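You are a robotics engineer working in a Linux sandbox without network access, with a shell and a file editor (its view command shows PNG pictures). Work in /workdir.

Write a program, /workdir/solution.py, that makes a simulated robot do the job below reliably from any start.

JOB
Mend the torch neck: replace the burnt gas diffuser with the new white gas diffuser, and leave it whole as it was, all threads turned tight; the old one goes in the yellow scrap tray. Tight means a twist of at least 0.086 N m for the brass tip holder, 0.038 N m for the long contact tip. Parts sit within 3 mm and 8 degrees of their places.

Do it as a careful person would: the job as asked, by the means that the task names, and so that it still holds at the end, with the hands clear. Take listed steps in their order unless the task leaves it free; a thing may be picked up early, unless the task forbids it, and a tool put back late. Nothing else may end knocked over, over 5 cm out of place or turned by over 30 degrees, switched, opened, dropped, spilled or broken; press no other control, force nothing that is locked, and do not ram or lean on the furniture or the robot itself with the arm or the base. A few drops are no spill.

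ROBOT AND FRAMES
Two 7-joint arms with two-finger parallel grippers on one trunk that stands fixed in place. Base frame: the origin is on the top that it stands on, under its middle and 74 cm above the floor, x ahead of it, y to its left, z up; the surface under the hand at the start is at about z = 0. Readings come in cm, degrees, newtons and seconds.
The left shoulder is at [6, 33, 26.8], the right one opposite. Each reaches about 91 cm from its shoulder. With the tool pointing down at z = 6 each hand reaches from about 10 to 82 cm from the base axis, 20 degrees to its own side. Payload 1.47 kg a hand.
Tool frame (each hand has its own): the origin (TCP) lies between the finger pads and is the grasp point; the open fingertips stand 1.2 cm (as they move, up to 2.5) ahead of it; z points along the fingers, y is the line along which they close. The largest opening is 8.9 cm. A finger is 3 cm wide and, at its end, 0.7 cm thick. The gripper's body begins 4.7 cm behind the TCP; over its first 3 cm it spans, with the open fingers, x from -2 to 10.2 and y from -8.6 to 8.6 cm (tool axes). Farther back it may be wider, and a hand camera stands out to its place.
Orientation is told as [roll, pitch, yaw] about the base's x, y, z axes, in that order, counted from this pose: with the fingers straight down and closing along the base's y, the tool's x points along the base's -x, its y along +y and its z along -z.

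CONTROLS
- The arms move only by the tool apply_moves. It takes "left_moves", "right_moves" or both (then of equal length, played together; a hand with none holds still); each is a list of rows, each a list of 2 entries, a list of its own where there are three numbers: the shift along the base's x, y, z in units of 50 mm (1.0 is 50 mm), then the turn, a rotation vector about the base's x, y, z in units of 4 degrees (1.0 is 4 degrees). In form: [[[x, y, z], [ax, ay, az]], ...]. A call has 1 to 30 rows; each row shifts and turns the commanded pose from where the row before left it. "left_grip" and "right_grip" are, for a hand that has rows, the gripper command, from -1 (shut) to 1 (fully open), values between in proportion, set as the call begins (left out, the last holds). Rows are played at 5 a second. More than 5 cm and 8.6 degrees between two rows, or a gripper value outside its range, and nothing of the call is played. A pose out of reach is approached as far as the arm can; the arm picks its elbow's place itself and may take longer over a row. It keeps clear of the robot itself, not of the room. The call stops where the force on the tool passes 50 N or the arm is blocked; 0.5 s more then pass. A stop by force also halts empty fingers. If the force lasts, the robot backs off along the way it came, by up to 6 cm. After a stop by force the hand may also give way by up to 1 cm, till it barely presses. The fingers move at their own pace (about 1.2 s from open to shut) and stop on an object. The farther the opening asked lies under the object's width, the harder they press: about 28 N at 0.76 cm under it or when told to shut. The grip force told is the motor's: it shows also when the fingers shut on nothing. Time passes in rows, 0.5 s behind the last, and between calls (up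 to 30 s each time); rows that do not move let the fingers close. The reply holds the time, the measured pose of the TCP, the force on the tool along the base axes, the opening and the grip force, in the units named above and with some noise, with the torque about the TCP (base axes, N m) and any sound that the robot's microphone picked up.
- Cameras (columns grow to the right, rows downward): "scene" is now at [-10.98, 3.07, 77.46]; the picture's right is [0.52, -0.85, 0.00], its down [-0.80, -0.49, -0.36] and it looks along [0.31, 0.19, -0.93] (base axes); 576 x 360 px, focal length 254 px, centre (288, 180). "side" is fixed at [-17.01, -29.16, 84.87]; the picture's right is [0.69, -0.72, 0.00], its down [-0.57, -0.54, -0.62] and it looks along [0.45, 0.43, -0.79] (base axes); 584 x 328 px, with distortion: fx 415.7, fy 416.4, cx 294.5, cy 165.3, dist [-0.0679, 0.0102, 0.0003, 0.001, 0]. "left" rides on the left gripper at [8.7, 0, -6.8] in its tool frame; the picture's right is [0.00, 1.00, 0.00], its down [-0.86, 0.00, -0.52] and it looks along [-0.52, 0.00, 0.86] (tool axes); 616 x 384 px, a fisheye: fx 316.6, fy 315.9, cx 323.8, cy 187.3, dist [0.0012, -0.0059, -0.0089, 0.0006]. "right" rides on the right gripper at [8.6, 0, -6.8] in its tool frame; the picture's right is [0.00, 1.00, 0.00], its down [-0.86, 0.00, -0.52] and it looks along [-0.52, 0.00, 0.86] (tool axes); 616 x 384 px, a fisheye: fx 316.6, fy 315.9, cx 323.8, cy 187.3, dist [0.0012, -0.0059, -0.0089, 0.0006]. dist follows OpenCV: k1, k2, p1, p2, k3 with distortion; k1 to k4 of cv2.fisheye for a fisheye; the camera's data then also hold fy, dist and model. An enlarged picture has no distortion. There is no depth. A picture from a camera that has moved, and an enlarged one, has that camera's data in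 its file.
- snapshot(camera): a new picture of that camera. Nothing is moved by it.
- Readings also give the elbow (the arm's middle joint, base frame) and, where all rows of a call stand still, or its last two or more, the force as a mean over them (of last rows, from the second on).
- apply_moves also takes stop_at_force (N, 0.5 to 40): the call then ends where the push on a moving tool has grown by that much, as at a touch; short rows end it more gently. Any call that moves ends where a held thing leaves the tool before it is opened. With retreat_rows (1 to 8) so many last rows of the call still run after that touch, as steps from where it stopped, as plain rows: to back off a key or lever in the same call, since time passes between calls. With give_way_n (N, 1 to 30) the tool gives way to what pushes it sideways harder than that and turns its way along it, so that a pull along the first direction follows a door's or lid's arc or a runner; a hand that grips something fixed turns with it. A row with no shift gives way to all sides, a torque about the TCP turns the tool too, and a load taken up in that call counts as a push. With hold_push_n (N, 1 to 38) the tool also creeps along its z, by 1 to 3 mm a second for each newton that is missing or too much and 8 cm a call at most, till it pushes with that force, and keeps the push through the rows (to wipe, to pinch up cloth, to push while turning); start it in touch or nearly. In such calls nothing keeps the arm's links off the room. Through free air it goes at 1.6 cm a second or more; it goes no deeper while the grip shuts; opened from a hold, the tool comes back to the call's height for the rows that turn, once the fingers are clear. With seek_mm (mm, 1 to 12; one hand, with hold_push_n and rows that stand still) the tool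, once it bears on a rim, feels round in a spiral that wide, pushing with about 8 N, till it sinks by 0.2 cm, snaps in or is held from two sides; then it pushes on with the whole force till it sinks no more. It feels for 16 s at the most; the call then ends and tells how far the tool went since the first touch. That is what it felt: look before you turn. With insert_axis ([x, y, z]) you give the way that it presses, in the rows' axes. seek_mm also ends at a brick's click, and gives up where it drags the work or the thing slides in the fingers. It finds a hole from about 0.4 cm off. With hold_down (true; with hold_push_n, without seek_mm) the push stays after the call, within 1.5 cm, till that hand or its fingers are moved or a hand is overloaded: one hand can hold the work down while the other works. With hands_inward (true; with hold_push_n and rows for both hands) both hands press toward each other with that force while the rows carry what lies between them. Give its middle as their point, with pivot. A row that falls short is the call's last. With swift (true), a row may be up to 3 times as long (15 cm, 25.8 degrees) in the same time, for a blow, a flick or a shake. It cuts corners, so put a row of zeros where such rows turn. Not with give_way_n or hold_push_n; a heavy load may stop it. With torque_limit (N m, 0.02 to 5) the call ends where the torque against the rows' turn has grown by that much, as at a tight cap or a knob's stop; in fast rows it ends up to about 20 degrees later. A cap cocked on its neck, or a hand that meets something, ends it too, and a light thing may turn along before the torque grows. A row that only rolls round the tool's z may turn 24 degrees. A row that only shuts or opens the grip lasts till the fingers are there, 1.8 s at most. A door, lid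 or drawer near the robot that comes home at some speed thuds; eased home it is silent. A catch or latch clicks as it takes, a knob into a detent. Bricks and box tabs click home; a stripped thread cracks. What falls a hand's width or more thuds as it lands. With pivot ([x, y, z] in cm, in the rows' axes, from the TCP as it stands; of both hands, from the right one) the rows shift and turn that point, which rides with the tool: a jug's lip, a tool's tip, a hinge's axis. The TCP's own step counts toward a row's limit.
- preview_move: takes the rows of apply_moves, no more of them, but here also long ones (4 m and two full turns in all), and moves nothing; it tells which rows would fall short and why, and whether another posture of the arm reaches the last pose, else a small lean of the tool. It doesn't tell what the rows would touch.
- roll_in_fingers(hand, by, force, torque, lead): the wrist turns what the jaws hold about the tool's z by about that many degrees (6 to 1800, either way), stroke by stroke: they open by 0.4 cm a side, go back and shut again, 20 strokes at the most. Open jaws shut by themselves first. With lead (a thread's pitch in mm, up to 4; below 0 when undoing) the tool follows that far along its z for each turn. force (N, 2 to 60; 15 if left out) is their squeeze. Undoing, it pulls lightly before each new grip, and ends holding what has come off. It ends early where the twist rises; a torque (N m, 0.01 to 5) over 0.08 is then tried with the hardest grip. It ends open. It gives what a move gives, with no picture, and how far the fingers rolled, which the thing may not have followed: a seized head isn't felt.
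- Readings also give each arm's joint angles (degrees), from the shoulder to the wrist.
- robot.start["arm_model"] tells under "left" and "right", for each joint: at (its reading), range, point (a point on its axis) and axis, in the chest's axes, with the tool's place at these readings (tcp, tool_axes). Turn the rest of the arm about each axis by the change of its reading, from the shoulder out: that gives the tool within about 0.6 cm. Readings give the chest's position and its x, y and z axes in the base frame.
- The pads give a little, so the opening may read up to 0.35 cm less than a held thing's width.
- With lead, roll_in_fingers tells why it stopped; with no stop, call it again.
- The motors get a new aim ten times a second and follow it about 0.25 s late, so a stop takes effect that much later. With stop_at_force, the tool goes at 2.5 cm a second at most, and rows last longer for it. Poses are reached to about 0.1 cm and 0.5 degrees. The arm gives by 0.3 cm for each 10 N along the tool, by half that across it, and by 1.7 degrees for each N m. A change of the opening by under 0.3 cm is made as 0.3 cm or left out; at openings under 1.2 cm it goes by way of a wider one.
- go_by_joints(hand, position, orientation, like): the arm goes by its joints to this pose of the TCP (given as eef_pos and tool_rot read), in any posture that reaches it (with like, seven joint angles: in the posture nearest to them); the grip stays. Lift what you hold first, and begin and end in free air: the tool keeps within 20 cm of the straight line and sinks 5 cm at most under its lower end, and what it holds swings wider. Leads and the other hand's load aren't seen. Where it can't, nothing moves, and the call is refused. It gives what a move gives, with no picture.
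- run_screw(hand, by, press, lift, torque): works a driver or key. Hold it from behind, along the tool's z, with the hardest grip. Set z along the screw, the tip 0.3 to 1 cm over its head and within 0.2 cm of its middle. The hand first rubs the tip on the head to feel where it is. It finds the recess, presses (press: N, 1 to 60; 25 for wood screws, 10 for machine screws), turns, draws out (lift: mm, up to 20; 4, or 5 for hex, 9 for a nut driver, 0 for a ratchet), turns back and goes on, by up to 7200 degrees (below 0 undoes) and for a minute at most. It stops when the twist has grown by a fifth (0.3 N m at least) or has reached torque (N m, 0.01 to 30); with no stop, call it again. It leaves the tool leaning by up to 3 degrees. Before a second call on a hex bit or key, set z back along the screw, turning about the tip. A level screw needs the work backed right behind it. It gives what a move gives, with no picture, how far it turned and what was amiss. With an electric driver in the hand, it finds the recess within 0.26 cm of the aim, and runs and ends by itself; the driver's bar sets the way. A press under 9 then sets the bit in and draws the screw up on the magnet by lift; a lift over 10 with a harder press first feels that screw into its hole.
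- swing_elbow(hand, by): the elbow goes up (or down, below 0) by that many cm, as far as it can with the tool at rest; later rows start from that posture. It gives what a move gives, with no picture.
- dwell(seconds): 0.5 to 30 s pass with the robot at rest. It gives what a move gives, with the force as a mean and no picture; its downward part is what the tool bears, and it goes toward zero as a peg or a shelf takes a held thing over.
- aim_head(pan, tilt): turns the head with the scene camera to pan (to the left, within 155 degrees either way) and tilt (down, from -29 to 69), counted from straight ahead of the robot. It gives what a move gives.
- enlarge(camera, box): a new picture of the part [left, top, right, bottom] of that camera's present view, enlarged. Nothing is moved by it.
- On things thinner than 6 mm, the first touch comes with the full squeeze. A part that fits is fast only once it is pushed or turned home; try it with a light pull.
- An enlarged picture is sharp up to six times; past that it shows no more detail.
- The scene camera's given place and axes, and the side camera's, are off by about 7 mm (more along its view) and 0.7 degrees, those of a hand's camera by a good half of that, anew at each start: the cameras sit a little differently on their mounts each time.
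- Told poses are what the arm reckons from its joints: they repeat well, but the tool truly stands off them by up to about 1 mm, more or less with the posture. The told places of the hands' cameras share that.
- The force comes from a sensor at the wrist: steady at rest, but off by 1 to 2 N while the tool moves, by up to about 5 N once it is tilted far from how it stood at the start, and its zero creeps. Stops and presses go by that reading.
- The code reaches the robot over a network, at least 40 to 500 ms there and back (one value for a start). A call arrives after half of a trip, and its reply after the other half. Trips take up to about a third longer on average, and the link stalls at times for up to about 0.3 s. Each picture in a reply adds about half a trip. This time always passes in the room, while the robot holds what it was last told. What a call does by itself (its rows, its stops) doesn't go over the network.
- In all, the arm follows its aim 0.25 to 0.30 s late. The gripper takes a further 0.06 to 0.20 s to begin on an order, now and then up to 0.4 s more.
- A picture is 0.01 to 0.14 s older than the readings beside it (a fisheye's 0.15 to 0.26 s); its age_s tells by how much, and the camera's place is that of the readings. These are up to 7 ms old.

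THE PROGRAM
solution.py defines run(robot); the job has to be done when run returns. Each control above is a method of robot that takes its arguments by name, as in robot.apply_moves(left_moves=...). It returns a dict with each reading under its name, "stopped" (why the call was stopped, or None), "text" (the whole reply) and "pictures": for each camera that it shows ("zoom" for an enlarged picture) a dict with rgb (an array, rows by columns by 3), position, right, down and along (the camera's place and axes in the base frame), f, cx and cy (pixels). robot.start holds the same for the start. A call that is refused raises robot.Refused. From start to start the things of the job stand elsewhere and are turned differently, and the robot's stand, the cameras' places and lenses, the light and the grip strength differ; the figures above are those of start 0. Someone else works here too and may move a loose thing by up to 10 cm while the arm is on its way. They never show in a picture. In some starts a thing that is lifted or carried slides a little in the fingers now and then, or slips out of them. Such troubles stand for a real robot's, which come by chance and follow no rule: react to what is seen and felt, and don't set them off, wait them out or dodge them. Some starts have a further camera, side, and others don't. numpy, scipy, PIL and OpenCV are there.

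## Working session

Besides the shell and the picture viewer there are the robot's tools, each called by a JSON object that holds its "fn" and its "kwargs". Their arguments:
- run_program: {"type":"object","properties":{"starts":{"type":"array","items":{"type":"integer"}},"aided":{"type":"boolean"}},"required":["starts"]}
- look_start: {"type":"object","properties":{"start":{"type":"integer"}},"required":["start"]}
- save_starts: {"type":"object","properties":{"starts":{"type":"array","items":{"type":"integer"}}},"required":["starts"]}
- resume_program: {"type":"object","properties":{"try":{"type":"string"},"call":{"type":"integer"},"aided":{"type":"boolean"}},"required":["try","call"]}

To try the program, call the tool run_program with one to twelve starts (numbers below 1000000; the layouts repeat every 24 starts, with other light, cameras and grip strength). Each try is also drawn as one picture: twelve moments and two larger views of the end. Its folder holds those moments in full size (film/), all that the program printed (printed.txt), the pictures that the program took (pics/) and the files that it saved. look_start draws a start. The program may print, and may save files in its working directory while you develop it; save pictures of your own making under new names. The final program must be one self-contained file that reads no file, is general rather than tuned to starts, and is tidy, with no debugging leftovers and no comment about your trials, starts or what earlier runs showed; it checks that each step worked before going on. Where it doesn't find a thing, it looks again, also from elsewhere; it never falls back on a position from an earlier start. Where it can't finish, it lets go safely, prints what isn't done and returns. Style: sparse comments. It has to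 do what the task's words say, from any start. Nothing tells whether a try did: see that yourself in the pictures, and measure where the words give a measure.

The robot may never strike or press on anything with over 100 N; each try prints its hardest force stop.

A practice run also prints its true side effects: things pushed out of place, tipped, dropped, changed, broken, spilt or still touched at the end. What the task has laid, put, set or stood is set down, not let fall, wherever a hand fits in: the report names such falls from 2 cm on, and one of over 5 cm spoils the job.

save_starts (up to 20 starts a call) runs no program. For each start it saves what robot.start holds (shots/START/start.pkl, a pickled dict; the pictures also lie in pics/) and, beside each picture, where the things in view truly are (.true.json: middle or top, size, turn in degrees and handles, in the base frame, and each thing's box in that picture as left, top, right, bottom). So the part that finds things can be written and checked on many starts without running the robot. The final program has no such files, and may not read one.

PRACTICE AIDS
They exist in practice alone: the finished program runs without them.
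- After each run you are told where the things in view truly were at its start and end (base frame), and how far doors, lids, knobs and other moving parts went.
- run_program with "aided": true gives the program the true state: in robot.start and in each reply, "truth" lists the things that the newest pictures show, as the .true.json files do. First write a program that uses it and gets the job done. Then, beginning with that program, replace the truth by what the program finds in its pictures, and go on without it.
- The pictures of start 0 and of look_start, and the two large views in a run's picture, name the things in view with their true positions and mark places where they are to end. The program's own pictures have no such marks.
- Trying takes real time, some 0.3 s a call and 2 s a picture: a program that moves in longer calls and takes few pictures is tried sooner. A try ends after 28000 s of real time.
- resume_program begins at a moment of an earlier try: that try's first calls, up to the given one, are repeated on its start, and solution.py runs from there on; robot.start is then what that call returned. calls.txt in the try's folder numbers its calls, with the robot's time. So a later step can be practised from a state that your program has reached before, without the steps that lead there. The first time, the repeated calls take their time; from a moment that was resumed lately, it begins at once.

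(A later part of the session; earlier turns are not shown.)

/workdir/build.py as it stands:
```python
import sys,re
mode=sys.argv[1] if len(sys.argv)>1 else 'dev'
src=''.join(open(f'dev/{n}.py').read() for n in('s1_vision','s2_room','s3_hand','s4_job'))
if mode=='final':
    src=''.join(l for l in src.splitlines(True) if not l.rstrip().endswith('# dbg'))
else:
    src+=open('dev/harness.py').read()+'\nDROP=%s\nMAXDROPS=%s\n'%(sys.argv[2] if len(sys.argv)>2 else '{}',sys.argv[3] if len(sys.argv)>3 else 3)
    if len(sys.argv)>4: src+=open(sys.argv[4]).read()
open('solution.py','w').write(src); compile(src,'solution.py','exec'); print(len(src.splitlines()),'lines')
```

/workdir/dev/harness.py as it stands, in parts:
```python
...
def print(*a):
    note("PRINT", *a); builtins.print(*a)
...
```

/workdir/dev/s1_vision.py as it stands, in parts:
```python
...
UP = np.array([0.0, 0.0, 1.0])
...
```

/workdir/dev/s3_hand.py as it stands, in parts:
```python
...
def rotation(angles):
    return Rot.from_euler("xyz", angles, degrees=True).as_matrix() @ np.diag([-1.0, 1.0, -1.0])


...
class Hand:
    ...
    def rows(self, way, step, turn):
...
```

```bash
cd /workdir; sed -n 381,726p dev/s4_job.py; cat dev/harness.py
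```

```text
        """Take the part from where it was just seen."""
        pose = self.places[part]
        top = max(pose.foot[2], (pose.foot + part.length * pose.axis)[2]) + part.radius * is_lying(pose)
        for grasp in self.grasps(part, pose, turn_up)[:14]:
            above = grasp.pos + max(3.0, top + 1.5 - (hull(grasp.width, grasp.width) @ rotation(grasp.angles).T + grasp.pos)[:, 2].min()) * UP
            if abs(self.hand.opening - grasp.opening) > 0.3:
                self.hand.grip(grasp.opening)
            if not self.travel(above, grasp.angles, then=[(grasp.pos, grasp.angles)]):
                continue
            seen = self.confirm(part, pose, 0.5)
            pos = grasp.pos + (part.middle(seen) - part.middle(pose)) * (1, 1, 0)
            self.hand.settle(pos * (1, 1, 0) + above[2] * UP, grasp.angles)
            if self.move([(pos, grasp.angles)], step=0.5, stop_at_force=TOUCH) or not self.hand.settle(pos, grasp.angles):
                note("  descent stopped", self.hand.pos - pos, self.hand.read("contact_force"))  # dbg
                self.shift((above[2] - self.hand.pos[2]) * UP)
                self.confirm(part, seen, 0.15)
                continue
            self.close_on(part, self.confirm(part, seen, 0.25), grasp.width)
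            self.shift(2.5 * UP, step=0.6)
            return
        raise Setback(f"found no way to take the {part.name}")

    def confirm(self, part, pose, within):
        """The part's pose from a fresh look; a setback if it is no longer there."""
        view = self.look(part.bounds(pose, 0.6))
        slack = (0.15, 0.15, 0.02, 0, 0, 0 if is_standing(pose) else 3)
        seen, share = self.fit(view, part, [pose], within if within > 0.3 else 0, slack)
        note("  confirm", part.name, seen.foot - pose.foot, share)  # dbg
        if share < 0.33 or apart(part.middle(seen), part.middle(pose)) > within:
            raise Setback(f"the {part.name} has been moved")
        return seen

    def close_on(self, part, pose, width):
        self.hand.grip(0)
        note("  closed", part.name, self.hand.opening, self.hand.read("contact_force"))  # dbg
        if not 0.4 < self.hand.opening < width + 0.5:
            raise Setback(f"the fingers missed the {part.name}")
        across = self.hand.rot[:, 1]
        self.take_in(part, part.at(part.middle(pose) - across * ((part.middle(pose) - self.hand.pos) @ across), pose.axis))

    def lean_in_hand(self):
        """The held part's tilt from upright while the fingers point down."""
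        return np.degrees(np.arctan2(-self.in_hand.axis[0], -self.in_hand.axis[2]))

    def tool_for(self, point, angles):
        """The TCP's place at which the held part's lowest point rests on that point's level."""
        part, rot = self.held, rotation(angles)
        axis = rot @ self.in_hand.axis
        below = max(r * np.hypot(*axis[:2]) - (h - part.length / 2) * axis[2] for r, h in part.wall)
        return point + below * UP - rot @ part.middle(self.in_hand)

    def attitudes(self):
        """Pitches of the tool that would set the held part down, the most useful first."""
        if abs(self.in_hand.axis[1]) > 0.7:
            return [0.0]
        tilts = (0, 180, 90, -90) if self.held.reversible else (0, 90, -90, 180)
        pitches = [(tilt - self.lean_in_hand() + 180) % 360 - 180 for tilt in tilts]
        return [float(np.clip(p, -33, 63)) for p in pitches if -42 < p < 70]

    def free_spots(self):
        """Reachable places on the mat, those with the most room round them first."""
        room = cv2.distanceTransform((self.room.relief(self.places) == 0).astype(np.uint8), cv2.DIST_L2, 5) * CELL
        out = apart(GRID, self.hand.base)
        merit = np.minimum(room, 13) - 0.04 * apart(GRID, self.neck) - 99 * ((out < 32) | (out > 52) | (GRID[..., 0] < 20))
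        for _ in range(6):
            spot = GRID[np.unravel_index(merit.argmax(), merit.shape)]
            merit[apart(GRID, spot) < 6] = -99
            yield spot

    def park(self):
        """Set the held part down on the free mat: upright if it can be, else ready to be stood up."""
        relief = cv2.dilate(self.room.relief(self.places), disc(1.5))
        for pitch in self.attitudes():
            axis = rotation([0, pitch, 0]) @ self.in_hand.axis
            for spot in self.free_spots():
                for twist in sorted(TWISTS, key=lambda t: abs(t + 60 if pitch > 40 else t + 90))[:7]:
                    yaw = self.hand.yaw_at(spot, twist)
                    if abs(axis[2]) < 0.6 and pitch < 40:
                        ready = self.hand.yaw_at(spot, twist + 30)
                        if self.lowest(relief, hull(3, 3), spot, [0, STAND_UP_PITCH, ready]) > 3.2:
                            continue
                        yaw = self.hand.yaw_at(spot, -180) - (self.hand.yaw_at(spot, -180) - ready + bearing(axis)) % 360
                    if self.set_down(spot, np.array([0, pitch, yaw]), relief):
                        return
        raise Failure(f"no room to set the {self.held.name} down")

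    def set_down(self, point, angles, relief):
        part, opening = self.held, min(self.hand.opening + 1.4, FULL_OPENING)
        pos = self.tool_for(point, angles)
        rise = max(0, self.lowest(relief, hull(opening, self.hand.opening), pos, angles) + 0.1 - pos[2])
        if rise > 1.4 or not self.travel(pos + (rise + 2) * UP, angles, then=[(pos + rise * UP, angles)]):
            return False
        self.sight_held()
        pos = self.tool_for(point, angles)
        for _ in range(2):
            self.move([(pos * (0, 0, 1) + self.hand.pos * (1, 1, 0) - 0.4 * UP, angles)], step=0.25, stop_at_force=3)
            if self.hand.pos[2] < pos[2] + rise + 0.4:
                break
        else:
            self.shift(3 * UP)
            return False
        note("  set down", part.name, self.hand.pos - pos, self.hand.read("contact_force"))  # dbg
        self.ease()
        pose = self.held_pose()
        if abs(pose.axis[2]) > 0.96:
            pose = Pose(part.middle(pose) * (1, 1, 0) + (point[2] + part.length * (pose.axis[2] < 0 and not part.reversible)) * UP,
                        UP if part.reversible else UP * np.sign(pose.axis[2]))
        self.let_go(pose)
        return True

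    def ease(self):
        """Take the push off what the held part rests on."""
        self.shift(0.03 * max(0.0, self.hand.read("contact_force")[2] - 2) * UP)

    def let_go(self, pose):
        part, self.held = self.held, None
        self.places[part] = pose
        self.hand.grip(self.hand.opening + 1.4)
        top = max(pose.foot[2], (pose.foot + part.length * pose.axis)[2]) + part.radius * is_lying(pose)
        self.shift((max(top, STUD_TOP * self.on_neck(pose)) + 5.5 - self.hand.pos[2]) * UP, step=1.5)

    # Work at the neck

    def straddle(self, part, height, width):
        """Lower the open fingers round the neck until their tips are at that height."""
        self.hand.grip(width + 1.4)
        pos, angles = self.neck + (height + fingertip(width)) * UP, self.neck_angles()
        self.hand.settle(self.neck + self.hand.pos[2] * UP, angles)
        if self.move([(pos, angles)], step=0.5, stop_at_force=TOUCH + 1) or not self.hand.settle(pos, angles):
            raise Setback(f"cannot get the fingers round the {part.name}")

    def take_off(self, part):
        pose = self.places[part]
        if part is HOLDER:
            self.unscrew()
        else:
            self.straddle(part, pose.foot[2] + part.pinch, 2 * part.radius)
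            self.close_on(part, pose, 2 * part.radius)
        top = HOLDER.seat + HOLDER.length if part is NOZZLE else STUD_TOP
        if self.shift((top + 1.8 - self.held_pose().foot[2]) * UP, step=0.6, stop_at_force=35):
            note("!!! stuck", self.hand.reading["stopped"])  # dbg
            self.let_go(self.held_pose())
            raise Setback(f"the {part.name} does not come off")

    def roll(self, **arguments):
        stopped = self.hand.call("roll_in_fingers", hand="right", **arguments)
        note("  roll", stopped, self.hand.pos - self.neck, self.hand.angles, self.hand.opening, self.hand.reading["text"].split("\n")[-1])  # dbg
        return stopped

    def unscrew(self):
        for squeeze in (30, 30, 40, 60, 60, 60):
            pose = self.places[HOLDER]
            self.straddle(HOLDER, pose.foot[2] + HOLDER.pinch, 2 * HOLDER.radius)
            rest = self.hand.pos[2] - pose.foot[2]
            if "still held" in self.roll(by=-1800, force=squeeze, lead=-1.25):
                self.hand.grip(0)
                self.take_in(HOLDER, Pose(self.hand.pos + rest * self.hand.rot[:, 2], -self.hand.rot[:, 2]))
                self.check_hold()
                return
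            self.stand_off()
            if not self.on_neck(self.find(HOLDER)):
                raise Setback("the tip holder fell off the neck")
        raise Failure("the tip holder does not come loose")

    def stand_off(self):
        """Open the fingers and leave the neck upward."""
        self.hand.grip(max(3.0, self.hand.opening))
        self.shift(max(0.0, 19.5 - self.hand.pos[2]) * UP, step=1.5)

    def put_on(self, part):
        """Lower the held part over the neck until it bears, and say how high its foot is then."""
        top = HOLDER.seat + HOLDER.length if part is NOZZLE else STUD_TOP
        goal = part.seat + 0.4 * (part is HOLDER)
        push = 28 if part is NOZZLE else 5

        def aim(height):
            angles = self.neck_angles() - (0, self.lean_in_hand(), 0)
            return self.neck + height * UP - rotation(angles) @ self.in_hand.foot, angles

        if not self.travel(*aim(top + 2)):
            raise Failure("cannot reach the neck")
        for _ in range(3):
            self.sight_held()
            if abs(self.lean_in_hand()) > 15:
                self.park()
                raise Setback(f"the {part.name} has turned in the fingers")
            self.sight_neck()
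            self.move([aim(top + 0.4)], step=1.0)
            self.hand.settle(*aim(top + 0.4))
            for _ in range(4):
                before = self.held_pose().foot[2]
                light = part is NOZZLE and before > goal + 1.8
                self.shift((goal + (1.5 if light else -0.2 - 0.03 * push) - before) * UP, step=0.3,
                           stop_at_force=6 if light else push)
                height, force = self.held_pose().foot[2], self.hand.read("contact_force")
                note("  lowered", part.name, round(height - goal, 2), force, self.hand.reading["stopped"])  # dbg
                if height < goal + 0.12:
                    return
                if np.hypot(*force[:2]) > 1:
                    self.shift(force * (0.02, 0.02, 0))
            self.shift((top + 2 - self.held_pose().foot[2]) * UP, step=0.6)
        self.park()
        raise Setback(f"the {part.name} does not go on")

    def fit_part(self, part):
        self.put_on(part)
        self.ease()
        self.let_go(self.held_pose())
        pose = self.find(part)
        if not self.on_neck(pose) or pose.foot[2] > part.seat + 0.15:
            raise Setback(f"the {part.name} is not seated")

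    def screw_on(self, part):
        self.put_on(part)
        self.ease()
        self.places[part] = self.held_pose()
        centred = np.hypot(*self.in_hand.foot[:2]) < 0.06 and abs(self.lean_in_hand()) < 1.5
        self.held = None
        for _ in range(5):
            if not centred:
                self.stand_off()
                pose = self.find(part)
                if not self.on_neck(pose):
                    break
                self.straddle(part, pose.foot[2] + part.pinch, 2 * part.radius)
            centred = False
            if twist_reached(self.roll(by=1800, force=20, lead=1.25)) > 1.4 * HOLDER_TIGHT:
                self.stand_off()
                pose = self.find(part)
                if self.on_neck(pose) and pose.foot[2] < part.seat + 0.1:
                    return
                break
        raise Setback("the tip holder is not screwed home")

    def tighten_tip(self):
        for squeeze in (14, 20, 30):
            self.straddle(HOLDER, HOLDER.seat + 1.9, 1.0)
            twist = twist_reached(self.roll(by=720, force=squeeze, lead=1.0))
            self.stand_off()
            self.over_neck(19.5)
            if twist > 1.4 * TIP_TIGHT:
                return
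        raise Failure("the contact tip does not come tight")

    def scrap(self, part):
        tray, relief = self.room.tray, cv2.dilate(self.room.relief(self.places), disc(0.5))
        outward = unit((tray.centre - self.hand.base) * (1, 1, 0))
        near = np.clip(22 - apart(tray.centre, self.hand.base), 0, 2.5)
        pitches = sorted(self.attitudes(), key=abs)[:1]
        for lean in (0, 12, 25):
            for twist in TWISTS:
                point = tray.centre + near * outward + 0.4 * UP
                if self.set_down(point, np.array([0, pitches[0] + lean, self.hand.yaw_at(point, twist)]), relief):
                    if not self.in_tray(part):
                        raise Setback(f"the {part.name} is not in the tray")
                    return
        raise Failure("cannot reach into the tray")

    def in_tray(self, part):
        middle = part.middle(self.find(part))
        return self.room.tray.inset(middle) > 0.5 and middle[2] < 2.2

    def put_aside(self, part):
        self.park()
        self.find(part)

    # The steps

    def take(self, part, upright):
        for _ in range(5):
            pose = self.find(part)
            if self.on_neck(pose):
                return self.take_off(part)
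            self.pick(part, turn_up=upright)
            if not upright or (abs(self.lean_in_hand()) < 8 and abs(self.in_hand.axis[1]) < 0.2):
                return
            self.park()
        raise Setback(f"the {part.name} does not stay upright")

    def handle(self, part, deliver, upright=False):
        for _ in range(8):
            try:
                self.take(part, upright)
                deliver(part)
                return
            except Setback as setback:
                print(f"Trying again: {setback}.")
                self.hand.grip(min(self.hand.opening + 1.0, 2 * part.radius + 1.4) if self.hand.opening > 0.4 else 2 * part.radius + 1.4)
                self.shift(max(3.0, 19.5 - self.hand.pos[2]) * UP, step=1.5)
        raise Failure(f"too many setbacks with the {part.name}")

    def prepare(self):
        left = Hand(self.robot, "left")
        rest = left.base * (1, 1, 0) + (26, 37, 36)
        left.follow([(left.pos + UP * max(0, 36 - left.pos[2]), left.angles),
                     (rest, np.array([0, 0, left.yaw_at(rest, left.twist)]))])
        left.raise_elbow()
        self.hand.reading = left.reading
        self.survey()
        self.calibrate()

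    def steps(self):
        return [("find the neck, the tray and the spares board", self.prepare),
                ("pull off the nozzle", lambda: self.handle(NOZZLE, self.put_aside)),
                ("unscrew the tip holder", lambda: self.handle(HOLDER, self.put_aside)),
                ("lift off the washer", lambda: self.handle(WASHER, self.put_aside)),
                ("put the burnt diffuser in the tray", lambda: self.handle(OLD, self.scrap)),
                ("fit the new diffuser", lambda: self.handle(NEW, self.fit_part, upright=True)),
                ("fit the washer", lambda: self.handle(WASHER, self.fit_part, upright=True)),
                ("screw the tip holder tight", lambda: self.handle(HOLDER, self.screw_on, upright=True)),
                ("turn the contact tip tight", self.tighten_tip),
                ("push on the nozzle", lambda: self.handle(NOZZLE, self.fit_part, upright=True))]

    def withdraw(self):
        if self.held:
            try:
                self.park()
            except (Failure, Setback):
                self.held = None
        self.hand.shift(max(0.0, 30 - self.hand.pos[2]) * UP)


HOLDER_TIGHT, TIP_TIGHT = 0.086, 0.038


def twist_reached(stopped):
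    """The twist in N m at which the fingers' strokes ended, or 0 if the thing turned freely."""
    told = re.search(r"([0-9.]+) N m", stopped)
    return float(told[1]) if told else 0.0


def run(robot):
    robot = spy(robot)  # dbg
    job = Job(robot)
    steps = job.steps()
    for number, (name, step) in enumerate(steps):
        note("==", name, job.hand.reading["time_s"])  # dbg
        try:
            step()
        except (Failure, Setback, robot.Refused) as trouble:
            print(f"Stopped: {trouble}. Not done: {'; '.join(name for name, _ in steps[number:])}.")
            break
    else:
        print("Done: the new diffuser is in the neck and the burnt one in the tray.")
    job.withdraw()
    final_report(job)  # dbg


import pickle, builtins, random, traceback
np.set_printoptions(precision=3, suppress=True, linewidth=200)
TRUTH = {}
NAMES = {"nozzle": "push-on nozzle", "tip holder": "brass tip holder", "washer": "red insulating washer",
         "burnt diffuser": "burnt gas diffuser", "new diffuser": "white gas diffuser"}
STATE = dict(pics=0, drops=0, t=0)
def fmt(a):
    if isinstance(a, Pose): return f"{a.foot.round(2)}^{a.axis.round(2)}"
    return f"{a:.2f}" if isinstance(a, (float, np.floating)) else str(a)
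def note(*a):
    line = " ".join(map(fmt, a))
    with open("log.txt", "a") as f: f.write(f"[{STATE['pics']:3d}] " + line + "\n")
    if line.startswith("!!!"): builtins.print(line[:200])
def print(*a):
    note("PRINT", *a); builtins.print(*a)
class Spy:
    def __init__(s, robot):
        s.r = robot; s.start = robot.start; s.Refused = robot.Refused; s.last = robot.start
        s.rng = random.Random(); s.armed = None; s.seen = set()
    def __getattr__(s, name):
        def call(**kw):
            if name == "apply_moves" and DROP: 
                r = s.maybe_drop(kw)
                if r: return r
            r = getattr(s.r, name)(**kw)
            if "right_eef_pos" in r: s.last = r
            for t in r.get("truth") or []: TRUTH[t["name"]] = t
            if name in ("snapshot", "enlarge"): STATE["pics"] += 1
            heard = [l for l in r.get("text", "").split("\n") if l.startswith("heard")]
            if heard: note("   ", heard)
            if name == "swing_elbow": note("   elbow", r[kw["hand"] + "_elbow"], r[kw["hand"] + "_joint angles"])
            return r
        return call
    def maybe_drop(s, kw):
        rows, job = kw.get("right_moves"), STATE.get("job")
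        if not rows or len(rows) < 6 or job is None or not job.held or "stop_at_force" in kw: return None
        if STATE["drops"] >= MAXDROPS or s.rng.random() > DROP.get(job.held.name, 0): return None
        k = s.rng.randrange(1, len(rows) - 1); STATE["drops"] += 1
        r = s.r.apply_moves(right_moves=rows[:k])
        if r["stopped"]: return r
        s.r.apply_moves(right_moves=rows[k:k + 2], right_grip=float((r["right_grip_width"] + .7) / 4.45 - 1))
        r = s.r.apply_moves(right_moves=[STILL], right_grip=-1)
        note("INJECTED DROP", job.held.name, r["right_eef_pos"], r["right_grip_width"])
        return r
def spy(robot):
    s = Spy(robot); init = Job.__init__
    def hook(self, r): init(self, r); STATE["job"] = self
    Job.__init__ = hook
    return s
def true_foot(part):
    t = TRUTH.get(NAMES[part.name])
    return t
def check_held(job):
    t = true_foot(job.held)
    if t:
        p = job.held_pose(); c = p.foot + p.axis * (0.8 if job.held is HOLDER else job.held.length / 2)
        note("   held-vs-truth", (c - t["centre"]).round(2), "tilt", t["tilt"], round(float(job.lean_in_hand()), 1))
def check_found(part, pose):
    t = true_foot(part)
    if t:
        c = pose.foot + pose.axis * (0.8 if part is HOLDER else part.length / 2); e = c - t["centre"]
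        tilt = np.degrees(np.arccos(np.clip(pose.axis[2], -1, 1)))
        note("!!! FOUND WRONG" if np.linalg.norm(e) > .35 else "   found", part.name, t["centre"], e.round(2), "tilt", t["tilt"], round(tilt))
def final_report(job):
    job.visit((24, job.neck[1] - 8)) if job.neck is not None else None
    job.look()
    if "torch neck stand" in TRUTH:
        S = np.array(TRUTH["torch neck stand"]["centre"]); out = []
        for n, z in (("push-on nozzle", 10.5), ("brass tip holder", 11.1), ("long contact tip", 12.85), ("red insulating washer", 10), ("white gas diffuser", 8.7)):
            t = TRUTH[n]; e = np.array(t["centre"]) - [S[0], S[1], z]
            if np.abs(e).max() > .11 or 2 < t["tilt"] < 178: out.append((n, e.round(1).tolist(), t["tilt"]))
        d = np.array(TRUTH["burnt gas diffuser"]["centre"]) - TRUTH["yellow scrap tray"]["centre"]
        print("CHECK", out or "ok", d.round(1), "t", job.hand.reading["time_s"], "pics", STATE["pics"], "drops", STATE["drops"])
```

```bash
cd /workdir; cut -c1-200 runs/017_start1/log.txt | head -230; echo ......; cut -c1-200 runs/017_start23/log.txt | tail -50
```

```text
[  0] == find the neck, the tray and the spares board 0.00
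[  0]    elbow [4.0, 38.21, 56.0] [13.0, -11.0, -61.3, 100.3, -9.7, 85.2, -134.2]
[  4] slab blue stand [(array([24.593, -2.451, 89.078]), np.float64(0.09)), (array([24.589, -2.381, 89.105]), np.float64(0.14))]
[  4] slab spares board [(array([28.69 , 14.851, 87.054]), np.float64(0.05)), (array([28.74 , 14.901, 86.881]), np.float64(0.18))]
[  4] slab yellow tray [(array([ 25.956, -18.044,  69.085]), np.float64(1.19)), (array([ 25.915, -18.022,  68.462]), np.float64(1.19)), (array([ 25.943, -18.053,  70.   ]), np.float64(2.28))]
[  4] leaflet 4.00 38.82 -28.83 15.54
[  5] cal [24.566 -2.374 14.612] 0.99
[  6] cal [24.545 -2.441 14.523] 0.98
[  7] cal [24.546 -2.428 14.613] 1.00
[  8] cal [24.628 -2.432 14.597] 1.00
[  9] cal [24.164 -2.157 14.587] 0.99
[ 10] cal [24.417 -1.711 14.544] 0.99
[ 11] cal [24.42  -1.781 14.514] 1.00
[ 12] cal [24.373 -2.416 14.58 ] 1.00
[ 12] mount [ 0.453  0.002  0.128 -0.003  0.006  0.004 24.529 -2.074] 1.13
[ 12] slab blue stand [(array([24.433, -2.192, 89.373]), np.float64(0.09)), (array([24.511, -2.276,  0.459]), np.float64(0.12))]
[ 12] slab spares board [(array([28.51 , 15.033, 87.308]), np.float64(0.08)), (array([28.469, 14.963, 87.207]), np.float64(0.38))]
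[ 12] slab yellow tray [(array([ 25.881, -17.811,  69.347]), np.float64(1.25)), (array([ 25.94 , -17.826,  68.625]), np.float64(1.36)), (array([ 25.935, -17.929,  69.839]), np.float64(2.09))]
[ 12] leaflet 4.50 38.63 -28.93 14.96
[ 12] == pull off the nozzle 44.40
[ 13]   on neck nozzle [ 0.035 -0.022 -0.018] [0. 0. 1.] 0.87
[ 13]    found nozzle [24.5, -2.0, 10.5] [ 0.06 -0.1  -0.02] tilt 0 0
[ 13]   closed nozzle 2.72 [0.  1.3 0.5]
[ 13]     ['heard: pop']
[ 14]   held nozzle [-0.09   0.054 -0.015] [ 0.011  0.    -1.   ] 0.37 | [-0.126  0.01   0.07 ] [ 0.028 -0.    -1.   ] 0.66
[ 14]    held-vs-truth [ 0.   -0.12 -0.06] tilt 2 -1.60
[ 14]   set down nozzle [ 0.018 -0.015 -0.098] [-0.6 -0.4  0.3]
[ 15]   inspect nozzle [ 37.606 -38.862  -0.015] 0.85
[ 15]    found nozzle [37.6, -38.8, 4.0] [ 0.01 -0.06 -0.01] tilt 0 0
[ 15] == unscrew the tip holder 79.50
[ 16]   on neck tip holder [-0.005 -0.021 -0.007] [0. 0. 1.] 0.99
[ 16]    found tip holder [24.5, -2.0, 11.1] [ 0.02 -0.09 -0.01] tilt 0 0
[ 16]   roll  [-0.089  0.084 13.38 ] [-0.2 -0.6 39. ] 2.45 strokes: 6
[ 17]   on neck tip holder [ 0.02  -0.015  0.07 ] [0. 0. 1.] 0.52
[ 17]    found tip holder [24.5, -2.0, 11.4] [ 0.05 -0.09 -0.23] tilt 0 0
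[ 17]   roll it has come off its thread and is still held [ 0.011  0.104 13.7  ] [-0.2 -0.3 39.3] 1.56 stopped: it has come off its thread and is still held
[ 18]   held tip holder [-0.012  0.045  0.007] [-0.     0.001 -1.   ] 0.48 | [-0.049  0.042 -0.19 ] [-0.041  0.001 -0.999] 0.89
[ 18]    held-vs-truth [ 0.04 -0.1  -0.13] tilt 1 2.40
[ 18]   set down tip holder [-0.012 -0.046 -0.033] [-0.3  0.   0.8]
[ 19]   inspect tip holder [ 51.778 -38.477   0.001] 0.92
[ 19]    found tip holder [51.7, -38.4, 0.8] [ 0.08 -0.08  0.  ] tilt 0 0
[ 19] == lift off the washer 221.40
[ 20]    colour washer 211.00 78.00 62.00
[ 20]   on neck washer [-0.022 -0.042 -0.008] [0. 0. 1.] 0.80
[ 20]    found washer [24.5, -2.0, 10.0] [ 0.01 -0.12 -0.01] tilt 0 0
[ 20]   closed washer 1.90 [-0.1 -0.3  0.2]
[ 21]    colour washer 133.00 54.00 46.00
[ 21]    colour washer 133.00 54.00 46.00
[ 21]    colour washer 133.00 54.00 46.00
[ 21]    colour washer 132.00 53.00 46.00
[ 21]    colour washer 134.00 56.00 47.00
[ 21]    colour washer 133.00 54.00 46.00
[ 21]   held washer [0.009 0.073 0.03 ] [-0.005 -0.001 -1.   ] 0.89 | [-0.033  0.071  0.073] [ 0.    -0.002 -1.   ] 0.90
[ 21]    held-vs-truth [ 0.07 -0.05 -0.05] tilt 0 0.30
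[ 21]   set down washer [ 0.148 -0.055 -0.062] [ 0.1 -0.1  0.7]
[ 22]    colour washer 197.00 73.00 58.00
[ 22]   inspect washer [ 31.94  -52.048  -0.004] 0.93
[ 22]    found washer [31.8, -52.0, 0.3] [ 0.14 -0.05 -0.  ] tilt 0 0
[ 22] == put the burnt diffuser in the tray 256.50
[ 23]    colour burnt diffuser 112.00 97.00 88.00
[ 23]   on neck burnt diffuser [-0.019  0.001 -0.006] [0. 0. 1.] 0.76
[ 23]    found burnt diffuser [24.5, -2.0, 8.7] [ 0.01 -0.07 -0.01] tilt 0 0
[ 23]   closed burnt diffuser 1.90 [0.3 2.2 0.5]
[ 24]    colour burnt diffuser 87.00 76.00 69.00
[ 24]    colour burnt diffuser 87.00 76.00 69.00
[ 24]    colour burnt diffuser 88.00 76.00 69.00
[ 24]    colour burnt diffuser 87.00 76.00 69.00
[ 24]    colour burnt diffuser 42.00 36.00 31.00
[ 24]    colour burnt diffuser 44.00 37.00 31.00
[ 24]   held burnt diffuser [-0.06  -0.022 -0.001] [-0.001 -0.002 -1.   ] 0.96 | [-0.073 -0.024  0.011] [-0.001 -0.001 -1.   ] 0.96
[ 24]    held-vs-truth [ 0.04 -0.07 -0.05] tilt 0 0.10
[ 24]   set down burnt diffuser [ 0.051 -0.017 -0.017] [ 0.2 -0.2  0.3]
[ 25]    colour burnt diffuser 127.00 108.00 96.00
[ 25]   inspect burnt diffuser [ 25.877 -17.818   0.403] 0.90
[ 25]    found burnt diffuser [25.9, -17.8, 1.4] [-0.02 -0.02  0.  ] tilt 0 0
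[ 25] == fit the new diffuser 288.90
[ 26]    colour new diffuser 258.00 259.00 259.00
[ 26]   inspect new diffuser [28.58  15.135  0.903] 0.85
[ 26]    found new diffuser [28.6, 15.2, 1.9] [-0.02 -0.06  0.  ] tilt 0 0
[ 27]    colour new diffuser 258.00 258.00 252.00
[ 27]   confirm new diffuser [-0.034  0.017  0.001] 0.84
[ 28]    colour new diffuser 211.00 208.00 201.00
[ 28]   confirm new diffuser [-0.024  0.015 -0.003] 0.96
[ 28]   closed new diffuser 1.90 [ 0.1 -0.2  0.2]
[ 29]    colour new diffuser 168.00 168.00 165.00
[ 29]    colour new diffuser 169.00 169.00 165.00
[ 29]    colour new diffuser 169.00 169.00 165.00
[ 29]    colour new diffuser 173.00 173.00 169.00
[ 29]    colour new diffuser 105.00 106.00 101.00
[ 29]    colour new diffuser 162.00 162.00 159.00
[ 29]   held new diffuser [ 0.001 -0.072  0.02 ] [-0.005  0.001 -1.   ] 0.90 | [-0.034 -0.09   0.051] [-0.003  0.002 -1.   ] 0.83
[ 29]    held-vs-truth [ 0.01 -0.07 -0.05] tilt 0 0.30
[ 30]   neck [-0.014 -0.008 -0.005] 0.93
[ 30]   lowered new diffuser -0.03 [ 0.  -0.5  0.7] stopped in row 15 (right hand): the force on the tool changed by as much as was asked; the commanded pose now lies on the row's line, as far along a
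[ 31]    colour new diffuser 259.00 259.00 258.00
[ 31]   on neck new diffuser [-0.012  0.066  0.026] [0. 0. 1.] 0.62
[ 31]    found new diffuser [24.5, -2.0, 8.7] [ 0.   -0.02  0.03] tilt 0 0
[ 31] == fit the washer 329.00
[ 32]    colour washer 174.00 64.00 50.00
[ 32]   inspect washer [ 31.914 -52.039  -0.008] 0.92
[ 32]    found washer [31.8, -52.0, 0.3] [ 0.11 -0.04 -0.01] tilt 0 0
[ 33]    colour washer 197.00 72.00 58.00
[ 33]   confirm washer [ 0.025 -0.032 -0.   ] 0.93
[ 34]    colour washer 205.00 78.00 63.00
[ 34]   confirm washer [ 0.001 -0.006 -0.009] 0.95
[ 34]   closed washer 1.90 [-0.2 -0.2  0.3]
[ 35]    colour washer 127.00 47.00 39.00
[ 35]    colour washer 127.00 47.00 39.00
[ 35]    colour washer 127.00 47.00 38.00
[ 35]    colour washer 128.00 47.00 38.00
[ 35]    colour washer 129.00 47.00 39.00
[ 35]    colour washer 127.00 47.00 38.00
[ 35]   held washer [ 0.011 -0.075  0.003] [ 0.     0.002 -1.   ] 0.91 | [ 0.005 -0.077  0.01 ] [ 0.001  0.002 -1.   ] 0.90
[ 35]    held-vs-truth [-0.   -0.05  0.  ] tilt 0 -0.00
[ 36]   neck [ 0.008 -0.004 -0.006] 0.94
[ 36]   lowered washer -0.02 [-0.4 -0.3  0.8] stopped in row 9 (right hand): the force on the tool changed by as much as was asked; the commanded pose now lies on the row's line, as far along as the t
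[ 37]    colour washer 215.00 81.00 64.00
[ 37]   on neck washer [ 0.045 -0.011  0.018] [0. 0. 1.] 0.81
[ 37]    found washer [24.6, -2.0, 10.0] [-0.03 -0.1   0.02] tilt 0 0
[ 37] == screw the tip holder tight 367.20
[ 38]   inspect tip holder [ 51.737 -38.468   0.002] 0.94
[ 38]    found tip holder [51.7, -38.4, 0.8] [ 0.04 -0.07  0.  ] tilt 0 0
[ 39]   confirm tip holder [0.006 0.009 0.   ] 0.97
[ 40]   confirm tip holder [ 0.019 -0.    -0.007] 0.96
[ 40]   closed tip holder 1.56 [ 0.2 -0.1  0.5]
[ 41]   held tip holder [ 0.035 -0.081  0.017] [ 0.003  0.002 -1.   ] 0.95 | [ 0.03  -0.084  0.02 ] [ 0.004  0.002 -1.   ] 0.94
[ 41]    held-vs-truth [ 0.03 -0.1  -0.05] tilt 0 -0.20
[ 42]   neck [-0.003  0.003  0.002] 0.94
[ 42]   lowered tip holder -0.04 [0.3 0.2 0.3] stopped in row 5 (right hand): the force on the tool changed by as much as was asked; the commanded pose now lies on the row's line, as far along as the 
[ 43]   on neck tip holder [ 0.008  0.015 -0.003] [0. 0. 1.] 0.43
[ 43]   on neck tip holder [0.019 0.012 0.347] [-0.001  0.001  1.   ] 0.95
[ 43]    found tip holder [24.5, -2.0, 11.5] [ 0.04 -0.07 -0.05] tilt 0 0
[ 43]   roll it turns too hard, or the strokes slip, at about 0.22 N m [-0.06   0.093 12.95 ] [   0.3    0.3 -162.3] 2.45 stopped: it turns too hard, or the strokes slip, at about 0.22 N m
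[ 44]   on neck tip holder [ 0.002  0.001 -0.032] [0. 0. 1.] 0.97
[ 44]    found tip holder [24.5, -2.0, 11.1] [ 0.02 -0.08 -0.03] tilt 0 0
[ 44] == turn the contact tip tight 510.30
[ 44]   roll  [-0.03   0.063 14.46 ] [   0.    -0.5 -191.3] 1.60 strokes: 5
[ 44]   roll it turns too hard, or the strokes slip, at about 0.13 N m [-0.05   0.113 14.64 ] [   0.1    0.4 -181. ] 1.67 stopped: it turns too hard, or the strokes slip, at about 0.13 N m
[ 44] == push on the nozzle 621.10
[ 45]   inspect nozzle [ 37.608 -38.858  -0.027] 0.86
[ 45]    found nozzle [37.6, -38.8, 4.0] [ 0.01 -0.06 -0.03] tilt 0 0
[ 46]   confirm nozzle [ 0.003 -0.048 -0.009] 0.85
[ 47]   confirm nozzle [ 0.002 -0.011 -0.02 ] 0.84
[ 47]   closed nozzle 2.69 [ 0.  -0.2  0.2]
[ 48]   held nozzle [ 0.004 -0.081  0.036] [-0.002  0.001 -1.   ] 0.82 | [-0.084 -0.107  0.064] [ 0.002  0.003 -1.   ] 0.86
[ 48]    held-vs-truth [ 0.06 -0.14 -0.06] tilt 0 0.10
[ 49]   neck [-0.013  0.004 -0.   ] 0.65
[ 49]   lowered nozzle 1.56 [ 0.1  0.7 -0.8] None
[ 49]     ['heard: snap']
[ 49]   lowered nozzle -0.09 [-3.7 -7.2 19.9] None
[ 50]   on neck nozzle [ 0.041  0.021 -0.02 ] [0. 0. 1.] 0.69
[ 50]    found nozzle [24.5, -2.0, 10.5] [ 0.05 -0.06 -0.02] tilt 0 0
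[ 50] PRINT Done: the new diffuser is in the neck and the burnt one in the tray.
[ 51] PRINT CHECK ok [ 0.  -0.2  0. ] t 675.00 pics 51 drops 0
......
[ 32]   inspect new diffuser [16.782 22.376  0.915] 0.90
[ 32]    found new diffuser [16.9, 22.5, 1.9] [-0.12 -0.12  0.01] tilt 0 0
[ 32]   no way to [16.782 22.376  6.964] [  0.      0.    -11.028] False
[ 32]   no way to [16.782 22.376  6.964] [0.    0.    3.972] False
[ 32]   no way to [16.782 22.376  6.964] [  0.      0.    -26.028] False
[ 32]   no way to [16.782 22.376  6.964] [ 0.     0.    18.972] False
[ 32]   no way to [16.782 22.376  6.964] [  0.      0.    -41.028] False
[ 32]   no way to [16.782 22.376  6.964] [ 0.     0.    33.972] False
[ 32]   no way to [16.782 22.376  6.964] [  0.      0.    -56.028] False
[ 32]   no way to [16.782 22.376  6.964] [ 0.     0.    48.972] False
[ 32]   no way to [16.782 22.376  6.964] [  0.      0.    -71.028] False
[ 32]   no way to [16.782 22.376  6.964] [  0.      0.    -86.028] False
[ 32]   no way to [16.782 22.376  6.964] [   0.       0.    -101.028] False
[ 32]   no way to [16.782 22.376  6.964] [   0.       0.    -116.028] False
[ 32]   no way to [16.782 22.376  6.964] [   0.       0.    -131.028] False
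[ 32]   no way to [16.782 22.376  6.964] [  0.      0.    -11.028] False
[ 32] PRINT Trying again: found no way to take the new diffuser.
[ 32]   no way to [16.782 22.376  8.415] [  0.      0.    -11.028] False
[ 32]   no way to [16.782 22.376  8.415] [ 0.     0.    18.972] False
[ 32]   no way to [16.782 22.376  8.415] [  0.      0.    -41.028] False
[ 32]   no way to [16.782 22.376  8.415] [ 0.     0.    48.972] False
[ 32]   no way to [16.782 22.376  8.415] [  0.      0.    -71.028] False
[ 32]   no way to [16.782 22.376  8.415] [   0.       0.    -101.028] False
[ 32]   no way to [16.782 22.376  8.415] [   0.       0.    -131.028] False
[ 32]   no way to [16.782 22.376  8.415] [   0.       0.    -161.028] False
[ 32]   no way to [14.6   22.801  8.072] [  0.    -20.    -11.028] False
[ 32]   no way to [16.782 22.376  8.415] [   0.       0.    -191.028] False
[ 32]   no way to [14.68  21.653  8.023] [  0.    -20.     18.972] False
[ 32]   no way to [15.105 23.835  8.072] [  0.    -20.    -41.028] False
[ 32]   no way to [16.782 22.376  8.415] [   0.       0.    -221.028] False
[ 33]    colour new diffuser 259.00 259.00 259.00
[ 33]   inspect new diffuser [16.78  22.372  0.909] 0.91
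[ 33]    found new diffuser [16.9, 22.5, 1.9] [-0.12 -0.13  0.01] tilt 0 0
[ 33]   no way to [16.78  22.372  6.958] [  0.      0.    -11.026] False
[ 33]   no way to [16.78  22.372  6.958] [0.    0.    3.974] False
[ 33]   no way to [16.78  22.372  6.958] [  0.      0.    -26.026] False
[ 33]   no way to [16.78  22.372  6.958] [ 0.     0.    18.974] False
[ 33]   no way to [16.78  22.372  6.958] [  0.      0.    -41.026] False
[ 33]   no way to [16.78  22.372  6.958] [ 0.     0.    33.974] False
[ 33]   no way to [16.78  22.372  6.958] [  0.      0.    -56.026] False
[ 33]   no way to [16.78  22.372  6.958] [ 0.     0.    48.974] False
[ 33]   no way to [16.78  22.372  6.958] [  0.      0.    -71.026] False
[ 33]   no way to [16.78  22.372  6.958] [  0.      0.    -86.026] False
[ 33]   no way to [16.78  22.372  6.958] [   0.       0.    -101.026] False
[ 33]   no way to [16.78  22.372  6.958] [   0.       0.    -116.026] False
[ 33]   no way to [16.78  22.372  6.958] [  0.      0.    -11.026] False
[ 33]   no way to [16.78  22.372  6.958] [   0.       0.    -131.026] False
[ 33] PRINT Trying again: found no way to take the new diffuser.
[ 33] PRINT Stopped: too many setbacks with the new diffuser. Not done: fit the new diffuser; fit the washer; screw the tip holder tight; turn the contact tip tight; push on the nozzle.
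[ 34] PRINT CHECK [('push-on nozzle', [18.2, -35.9, -6.5], 0), ('brass tip holder', [32.4, -37.8, -10.3], 0), ('long contact tip', [32.4, -37.8, -10.2], 0), ('red insulating washer', [17.2, -50.2, -9.
```

```bash
cd /workdir; grep -n "" runs/017_start23/calls.txt | sed -n '150,200p' | cut -c1-200; python3 - <<'E'
import json,glob
for s in range(24):
    f=sorted(glob.glob(f'shots/{s}/**/*scene.true.json',recursive=True))[0]
    d=json.load(open(f))
    things=d if isinstance(d,list) else d.get('things',d)
    o={t['name']:t for t in things}
    def c(n): 
        t=o.get(n); 
        return None if t is None else [round(x,1) for x in (t.get('centre') or t.get('top') or t.get('middle'))[:2]]
    print(s,c('torch neck stand'),c('white gas diffuser'),c('yellow scrap tray'))
E
```

```text
150:150 315.0 s preview_move
151:151 315.3 s preview_move
152:152 315.7 s preview_move
153:153 316.0 s preview_move
154:154 316.3 s preview_move
155:155 316.6 s preview_move
156:156 317.0 s preview_move
157:157 317.3 s preview_move
158:158 317.6 s preview_move
159:159 322.6 s apply_moves
160:160 322.8 s enlarge
161:161 323.5 s preview_move
162:162 323.9 s preview_move
163:163 324.2 s preview_move
164:164 324.6 s preview_move
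165:165 324.9 s preview_move
166:166 325.2 s preview_move
167:167 325.6 s preview_move
168:168 325.9 s preview_move
169:169 326.3 s preview_move
170:170 326.6 s preview_move
171:171 326.9 s preview_move
172:172 327.3 s preview_move
173:173 328.5 s apply_moves
174:174 328.8 s preview_move
175:175 330.0 s apply_moves
176:176 330.3 s preview_move
177:177 331.3 s apply_moves
178:178 332.9 s apply_moves
179:179 333.3 s preview_move
180:180 333.7 s preview_move
181:181 334.0 s preview_move
182:182 334.4 s preview_move
183:183 334.7 s preview_move
184:184 335.1 s preview_move
185:185 335.4 s preview_move
186:186 335.8 s preview_move
187:187 336.1 s preview_move
188:188 336.5 s preview_move
189:189 336.8 s preview_move
190:190 337.1 s preview_move
191:191 337.5 s preview_move
192:192 337.8 s preview_move
193:193 339.6 s apply_moves
194:194 339.8 s enlarge
195:195 340.6 s preview_move
196:196 340.9 s preview_move
197:197 341.3 s preview_move
198:198 341.6 s preview_move
199:199 341.9 s preview_move
200:200 342.3 s preview_move
0 [24.5, 8.0] [29.0, 26.3] [23.8, -7.9]
1 [24.5, -2.0] [28.6, 15.2] [25.9, -17.6]
2 [24.5, -7.0] [25.1, 10.3] [23.5, -27.9]
3 [24.5, 8.0] [26.0, 25.8] [23.8, -8.2]
4 [24.5, -2.0] [26.3, 14.5] [25.3, -20.0]
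5 None [24.4, 25.2] None
6 [24.5, -2.0] [23.4, 17.0] [26.1, -20.2]
7 [24.5, -2.0] [25.0, 17.2] [23.4, -24.3]
8 [24.5, -2.0] [27.2, 12.8] [23.1, -20.0]
9 [24.5, -2.0] [23.6, 15.9] [25.2, -19.5]
10 [24.5, -7.0] [25.6, 7.6] [22.3, -27.5]
11 [24.5, -7.0] [28.5, 7.9] [24.2, -24.6]
12 [24.5, 3.0] [22.5, 21.2] [23.4, -13.5]
13 [24.5, -2.0] [22.1, 13.8] [23.3, -19.4]
14 [24.5, -2.0] [24.9, 17.1] [25.6, -24.8]
15 [24.5, -2.0] [23.4, 16.0] [23.3, -20.2]
16 [24.5, -2.0] [26.1, 15.2] [23.0, -16.2]
17 [24.5, -2.0] [22.1, 12.8] [22.6, -19.7]
18 [24.5, -2.0] [22.3, 15.4] [23.6, -20.6]
19 [24.5, -2.0] [25.1, 13.6] [24.0, -21.7]
20 [24.5, -2.0] [26.6, 16.5] [26.1, -22.8]
21 [24.5, 8.0] [28.4, 26.5] [24.0, -11.3]
22 [24.5, -7.0] [26.8, 11.9] None
23 None [16.9, 22.5] None
```

View /workdir/runs/017_start23/film.png

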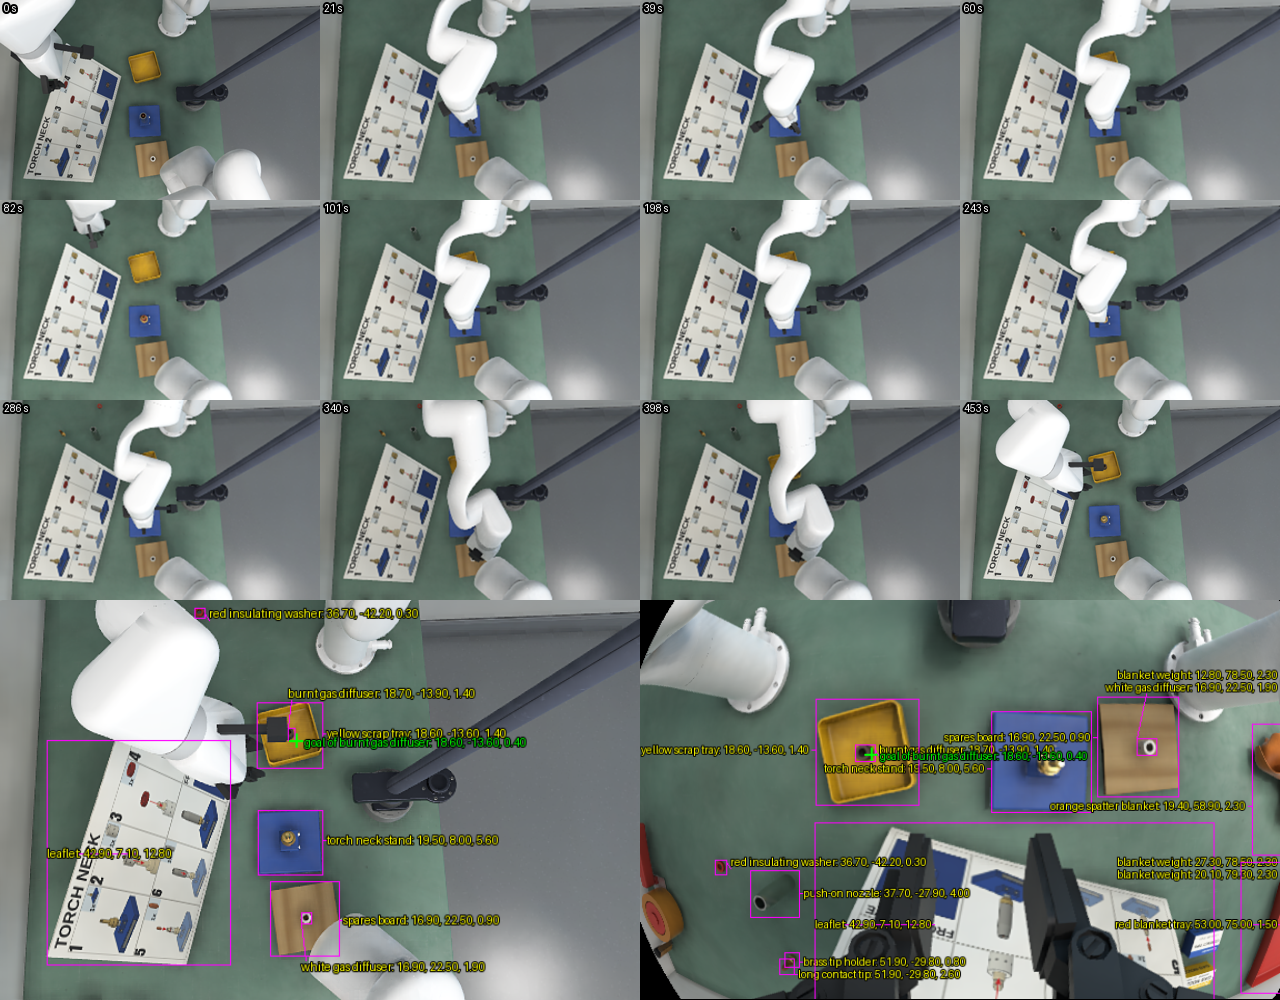

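```bash
cd /workdir; sed -n '125,150p' runs/017_start23/calls.txt; cat > dev/x1.py <<'E'
def run(robot):
    hand = Hand(robot, "right") if "arm_model" in robot.start else None
    print("keys", [k for k in robot.start if not k.startswith(("left", "right"))])
    r = robot.start
    print(r["left_joint angles"], r["left_elbow"], r["right_joint angles"], r["right_elbow"], r["right_eef_pos"], r["right_tool_rot"])
    if hand is None:
        hand = Hand.__new__(Hand); hand.robot, hand.side, hand.reading, hand.base = robot, "right", r, np.array([6, -33, 26.8])
    tip = np.array([16.8, 22.4, 1.4])
    first = True
    for roll, pitch in ((0, 0), (10, 0), (20, 0), (-10, 0), (0, -10), (0, -20), (0, 10), (0, 20)):
        out = []
        for yaw in range(40, -240, -20):
            a = np.array([roll, pitch, yaw]); pos = tip - rotation(a)[:, 2] * 2.55
            t = robot.preview_move(right_moves=hand.rows([(pos + 8 * UP, a), (pos, a)], 400, 170))["text"]
            if first and yaw in (-20, -100): print(t)
            out.append("." if "fall short" in t else "Y")
        first = False
        print(roll, pitch, "".join(out))
E
python3 build.py dev "{}" 0 dev/x1.py
```

```text
125 284.1 s apply_moves
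126 285.3 s apply_moves
127 286.5 s apply_moves
128 287.6 s apply_moves
129 288.8 s apply_moves
130 291.8 s apply_moves
131 292.9 s apply_moves
132 294.1 s apply_moves
133 295.3 s apply_moves
134 296.5 s apply_moves
135 298.0 s apply_moves
136 301.1 s apply_moves
137 301.5 s preview_move
138 305.0 s apply_moves
139 305.3 s enlarge
140 308.4 s apply_moves
141 309.5 s apply_moves
142 310.9 s apply_moves
143 312.4 s apply_moves
144 312.8 s enlarge
145 313.4 s preview_move
146 313.7 s preview_move
147 314.0 s preview_move
148 314.4 s preview_move
149 314.7 s preview_move
150 315.0 s preview_move
1385 lines
```

{"fn": "resume_program", "kwargs": {"try": "017_start23", "call": 159}}

```text
start 23: the program ran to its end; ended at 349 s after 112 calls; force stops 0; side effects: none; picture: runs/018_start23/film.png
truly, at the start (base frame, cm): white gas diffuser middle [16.9, 22.5, 1.9], turned -84.0 degrees; long contact tip middle [19.5, 8.0, 12.9], turned -90.0 degrees; push-on nozzle middle [19.5, 8.0, 10.5], turned -90.0 degrees; scrap tray top [18.6, -13.6, 0.4], turned -78.0 degrees; contact tip box middle [48.5, 40.0, 1.4], turned -90.0 degrees; leaflet middle [42.9, 7.1, 12.8], turned -106.0 degrees; gas nozzle box middle [56.5, 40.0, 1.8], turned -90.0 degrees; drive roller box middle [64.5, 40.0, 1.6], turned -90.0 degrees; orange spatter blanket middle [19.4, 58.9, 2.3], its own corners [[17.6, 60.0, 0.1], [14.7, 45.6, 2.7], [19.0, 57.9, 6.7], [26.9, 74.5, 0.6]], 24% lying open
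truly, at the end (base frame, cm): white gas diffuser middle [16.9, 22.5, 1.9], turned -84.0 degrees; red insulating washer middle [36.7, -42.2, 0.3], turned 162.0 degrees; brass tip holder middle [51.9, -29.8, 0.8], turned -140.0 degrees; long contact tip middle [51.9, -29.8, 2.6], turned -140.0 degrees; push-on nozzle middle [37.7, -27.9, 4.0], turned -173.0 degrees; scrap tray top [18.6, -13.6, 0.4], turned -78.0 degrees; spares board middle [16.9, 22.5, 0.9], turned -84.0 degrees; torch neck stand middle [19.5, 8.0, 5.6], turned -90.0 degrees; leaflet middle [42.9, 7.1, 12.8], turned -106.0 degrees; yellow scrap tray middle [18.6, -13.6, 1.4], turned -78.0 degrees; blanket weight middle [27.3, 78.5, 2.3], turned -90.0 degrees; blanket weight middle [20.1, 79.3, 2.3], turned -90.0 degrees; orange spatter blanket middle [19.4, 58.9, 2.3], its own corners [[17.6, 60.0, 0.1], [14.7, 45.6, 2.7], [19.0, 57.9, 6.7], [26.9, 74.5, 0.6]], 24% lying open; contact tip box middle [48.5, 40.0, 1.4], turned -90.0 degrees; blanket weight middle [12.8, 78.5, 2.3], turned -90.0 degrees; red blanket tray middle [53.0, 75.0, 1.5], turned -90.0 degrees
keys ['stopped', 'text', 'time_s', 'chest position', 'chest axes', 'pictures', 'arm_model']
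[-48.4, -4.8, -6.1, 100.6, -0.5, 84.4, 161.0] [7.41, 35.4, 56.39] [44.8, 23.9, 38.0, 122.6, -53.0, 30.6, -106.1] [14.79, -19.69, 51.91] [15.32, 20.72, 7.97] [-0.1, -19.9, 49.0]
right hand would fall short: row 1, 2 (row 1: the arm would meet the other arm; short by 3.5 cm and 55.0 degrees; no clear posture reaches the last pose from here; it does with the tool turned by [5.0, 14.0, 0.0] degrees about the base axes)
right hand would fall short: row 1, 2 (row 1: the arm would meet the other arm; short by 3.6 cm and 118.0 degrees; no clear posture reaches the last pose from here; it does with the tool turned by [3.0, 15.0, 0.0] degrees about the base axes)
0 0 ..............
10 0 ..............
20 0 YYYY..........
-10 0 ..............
0 -10 ..............
0 -20 ..............
0 10 ..............
0 20 ..............
```

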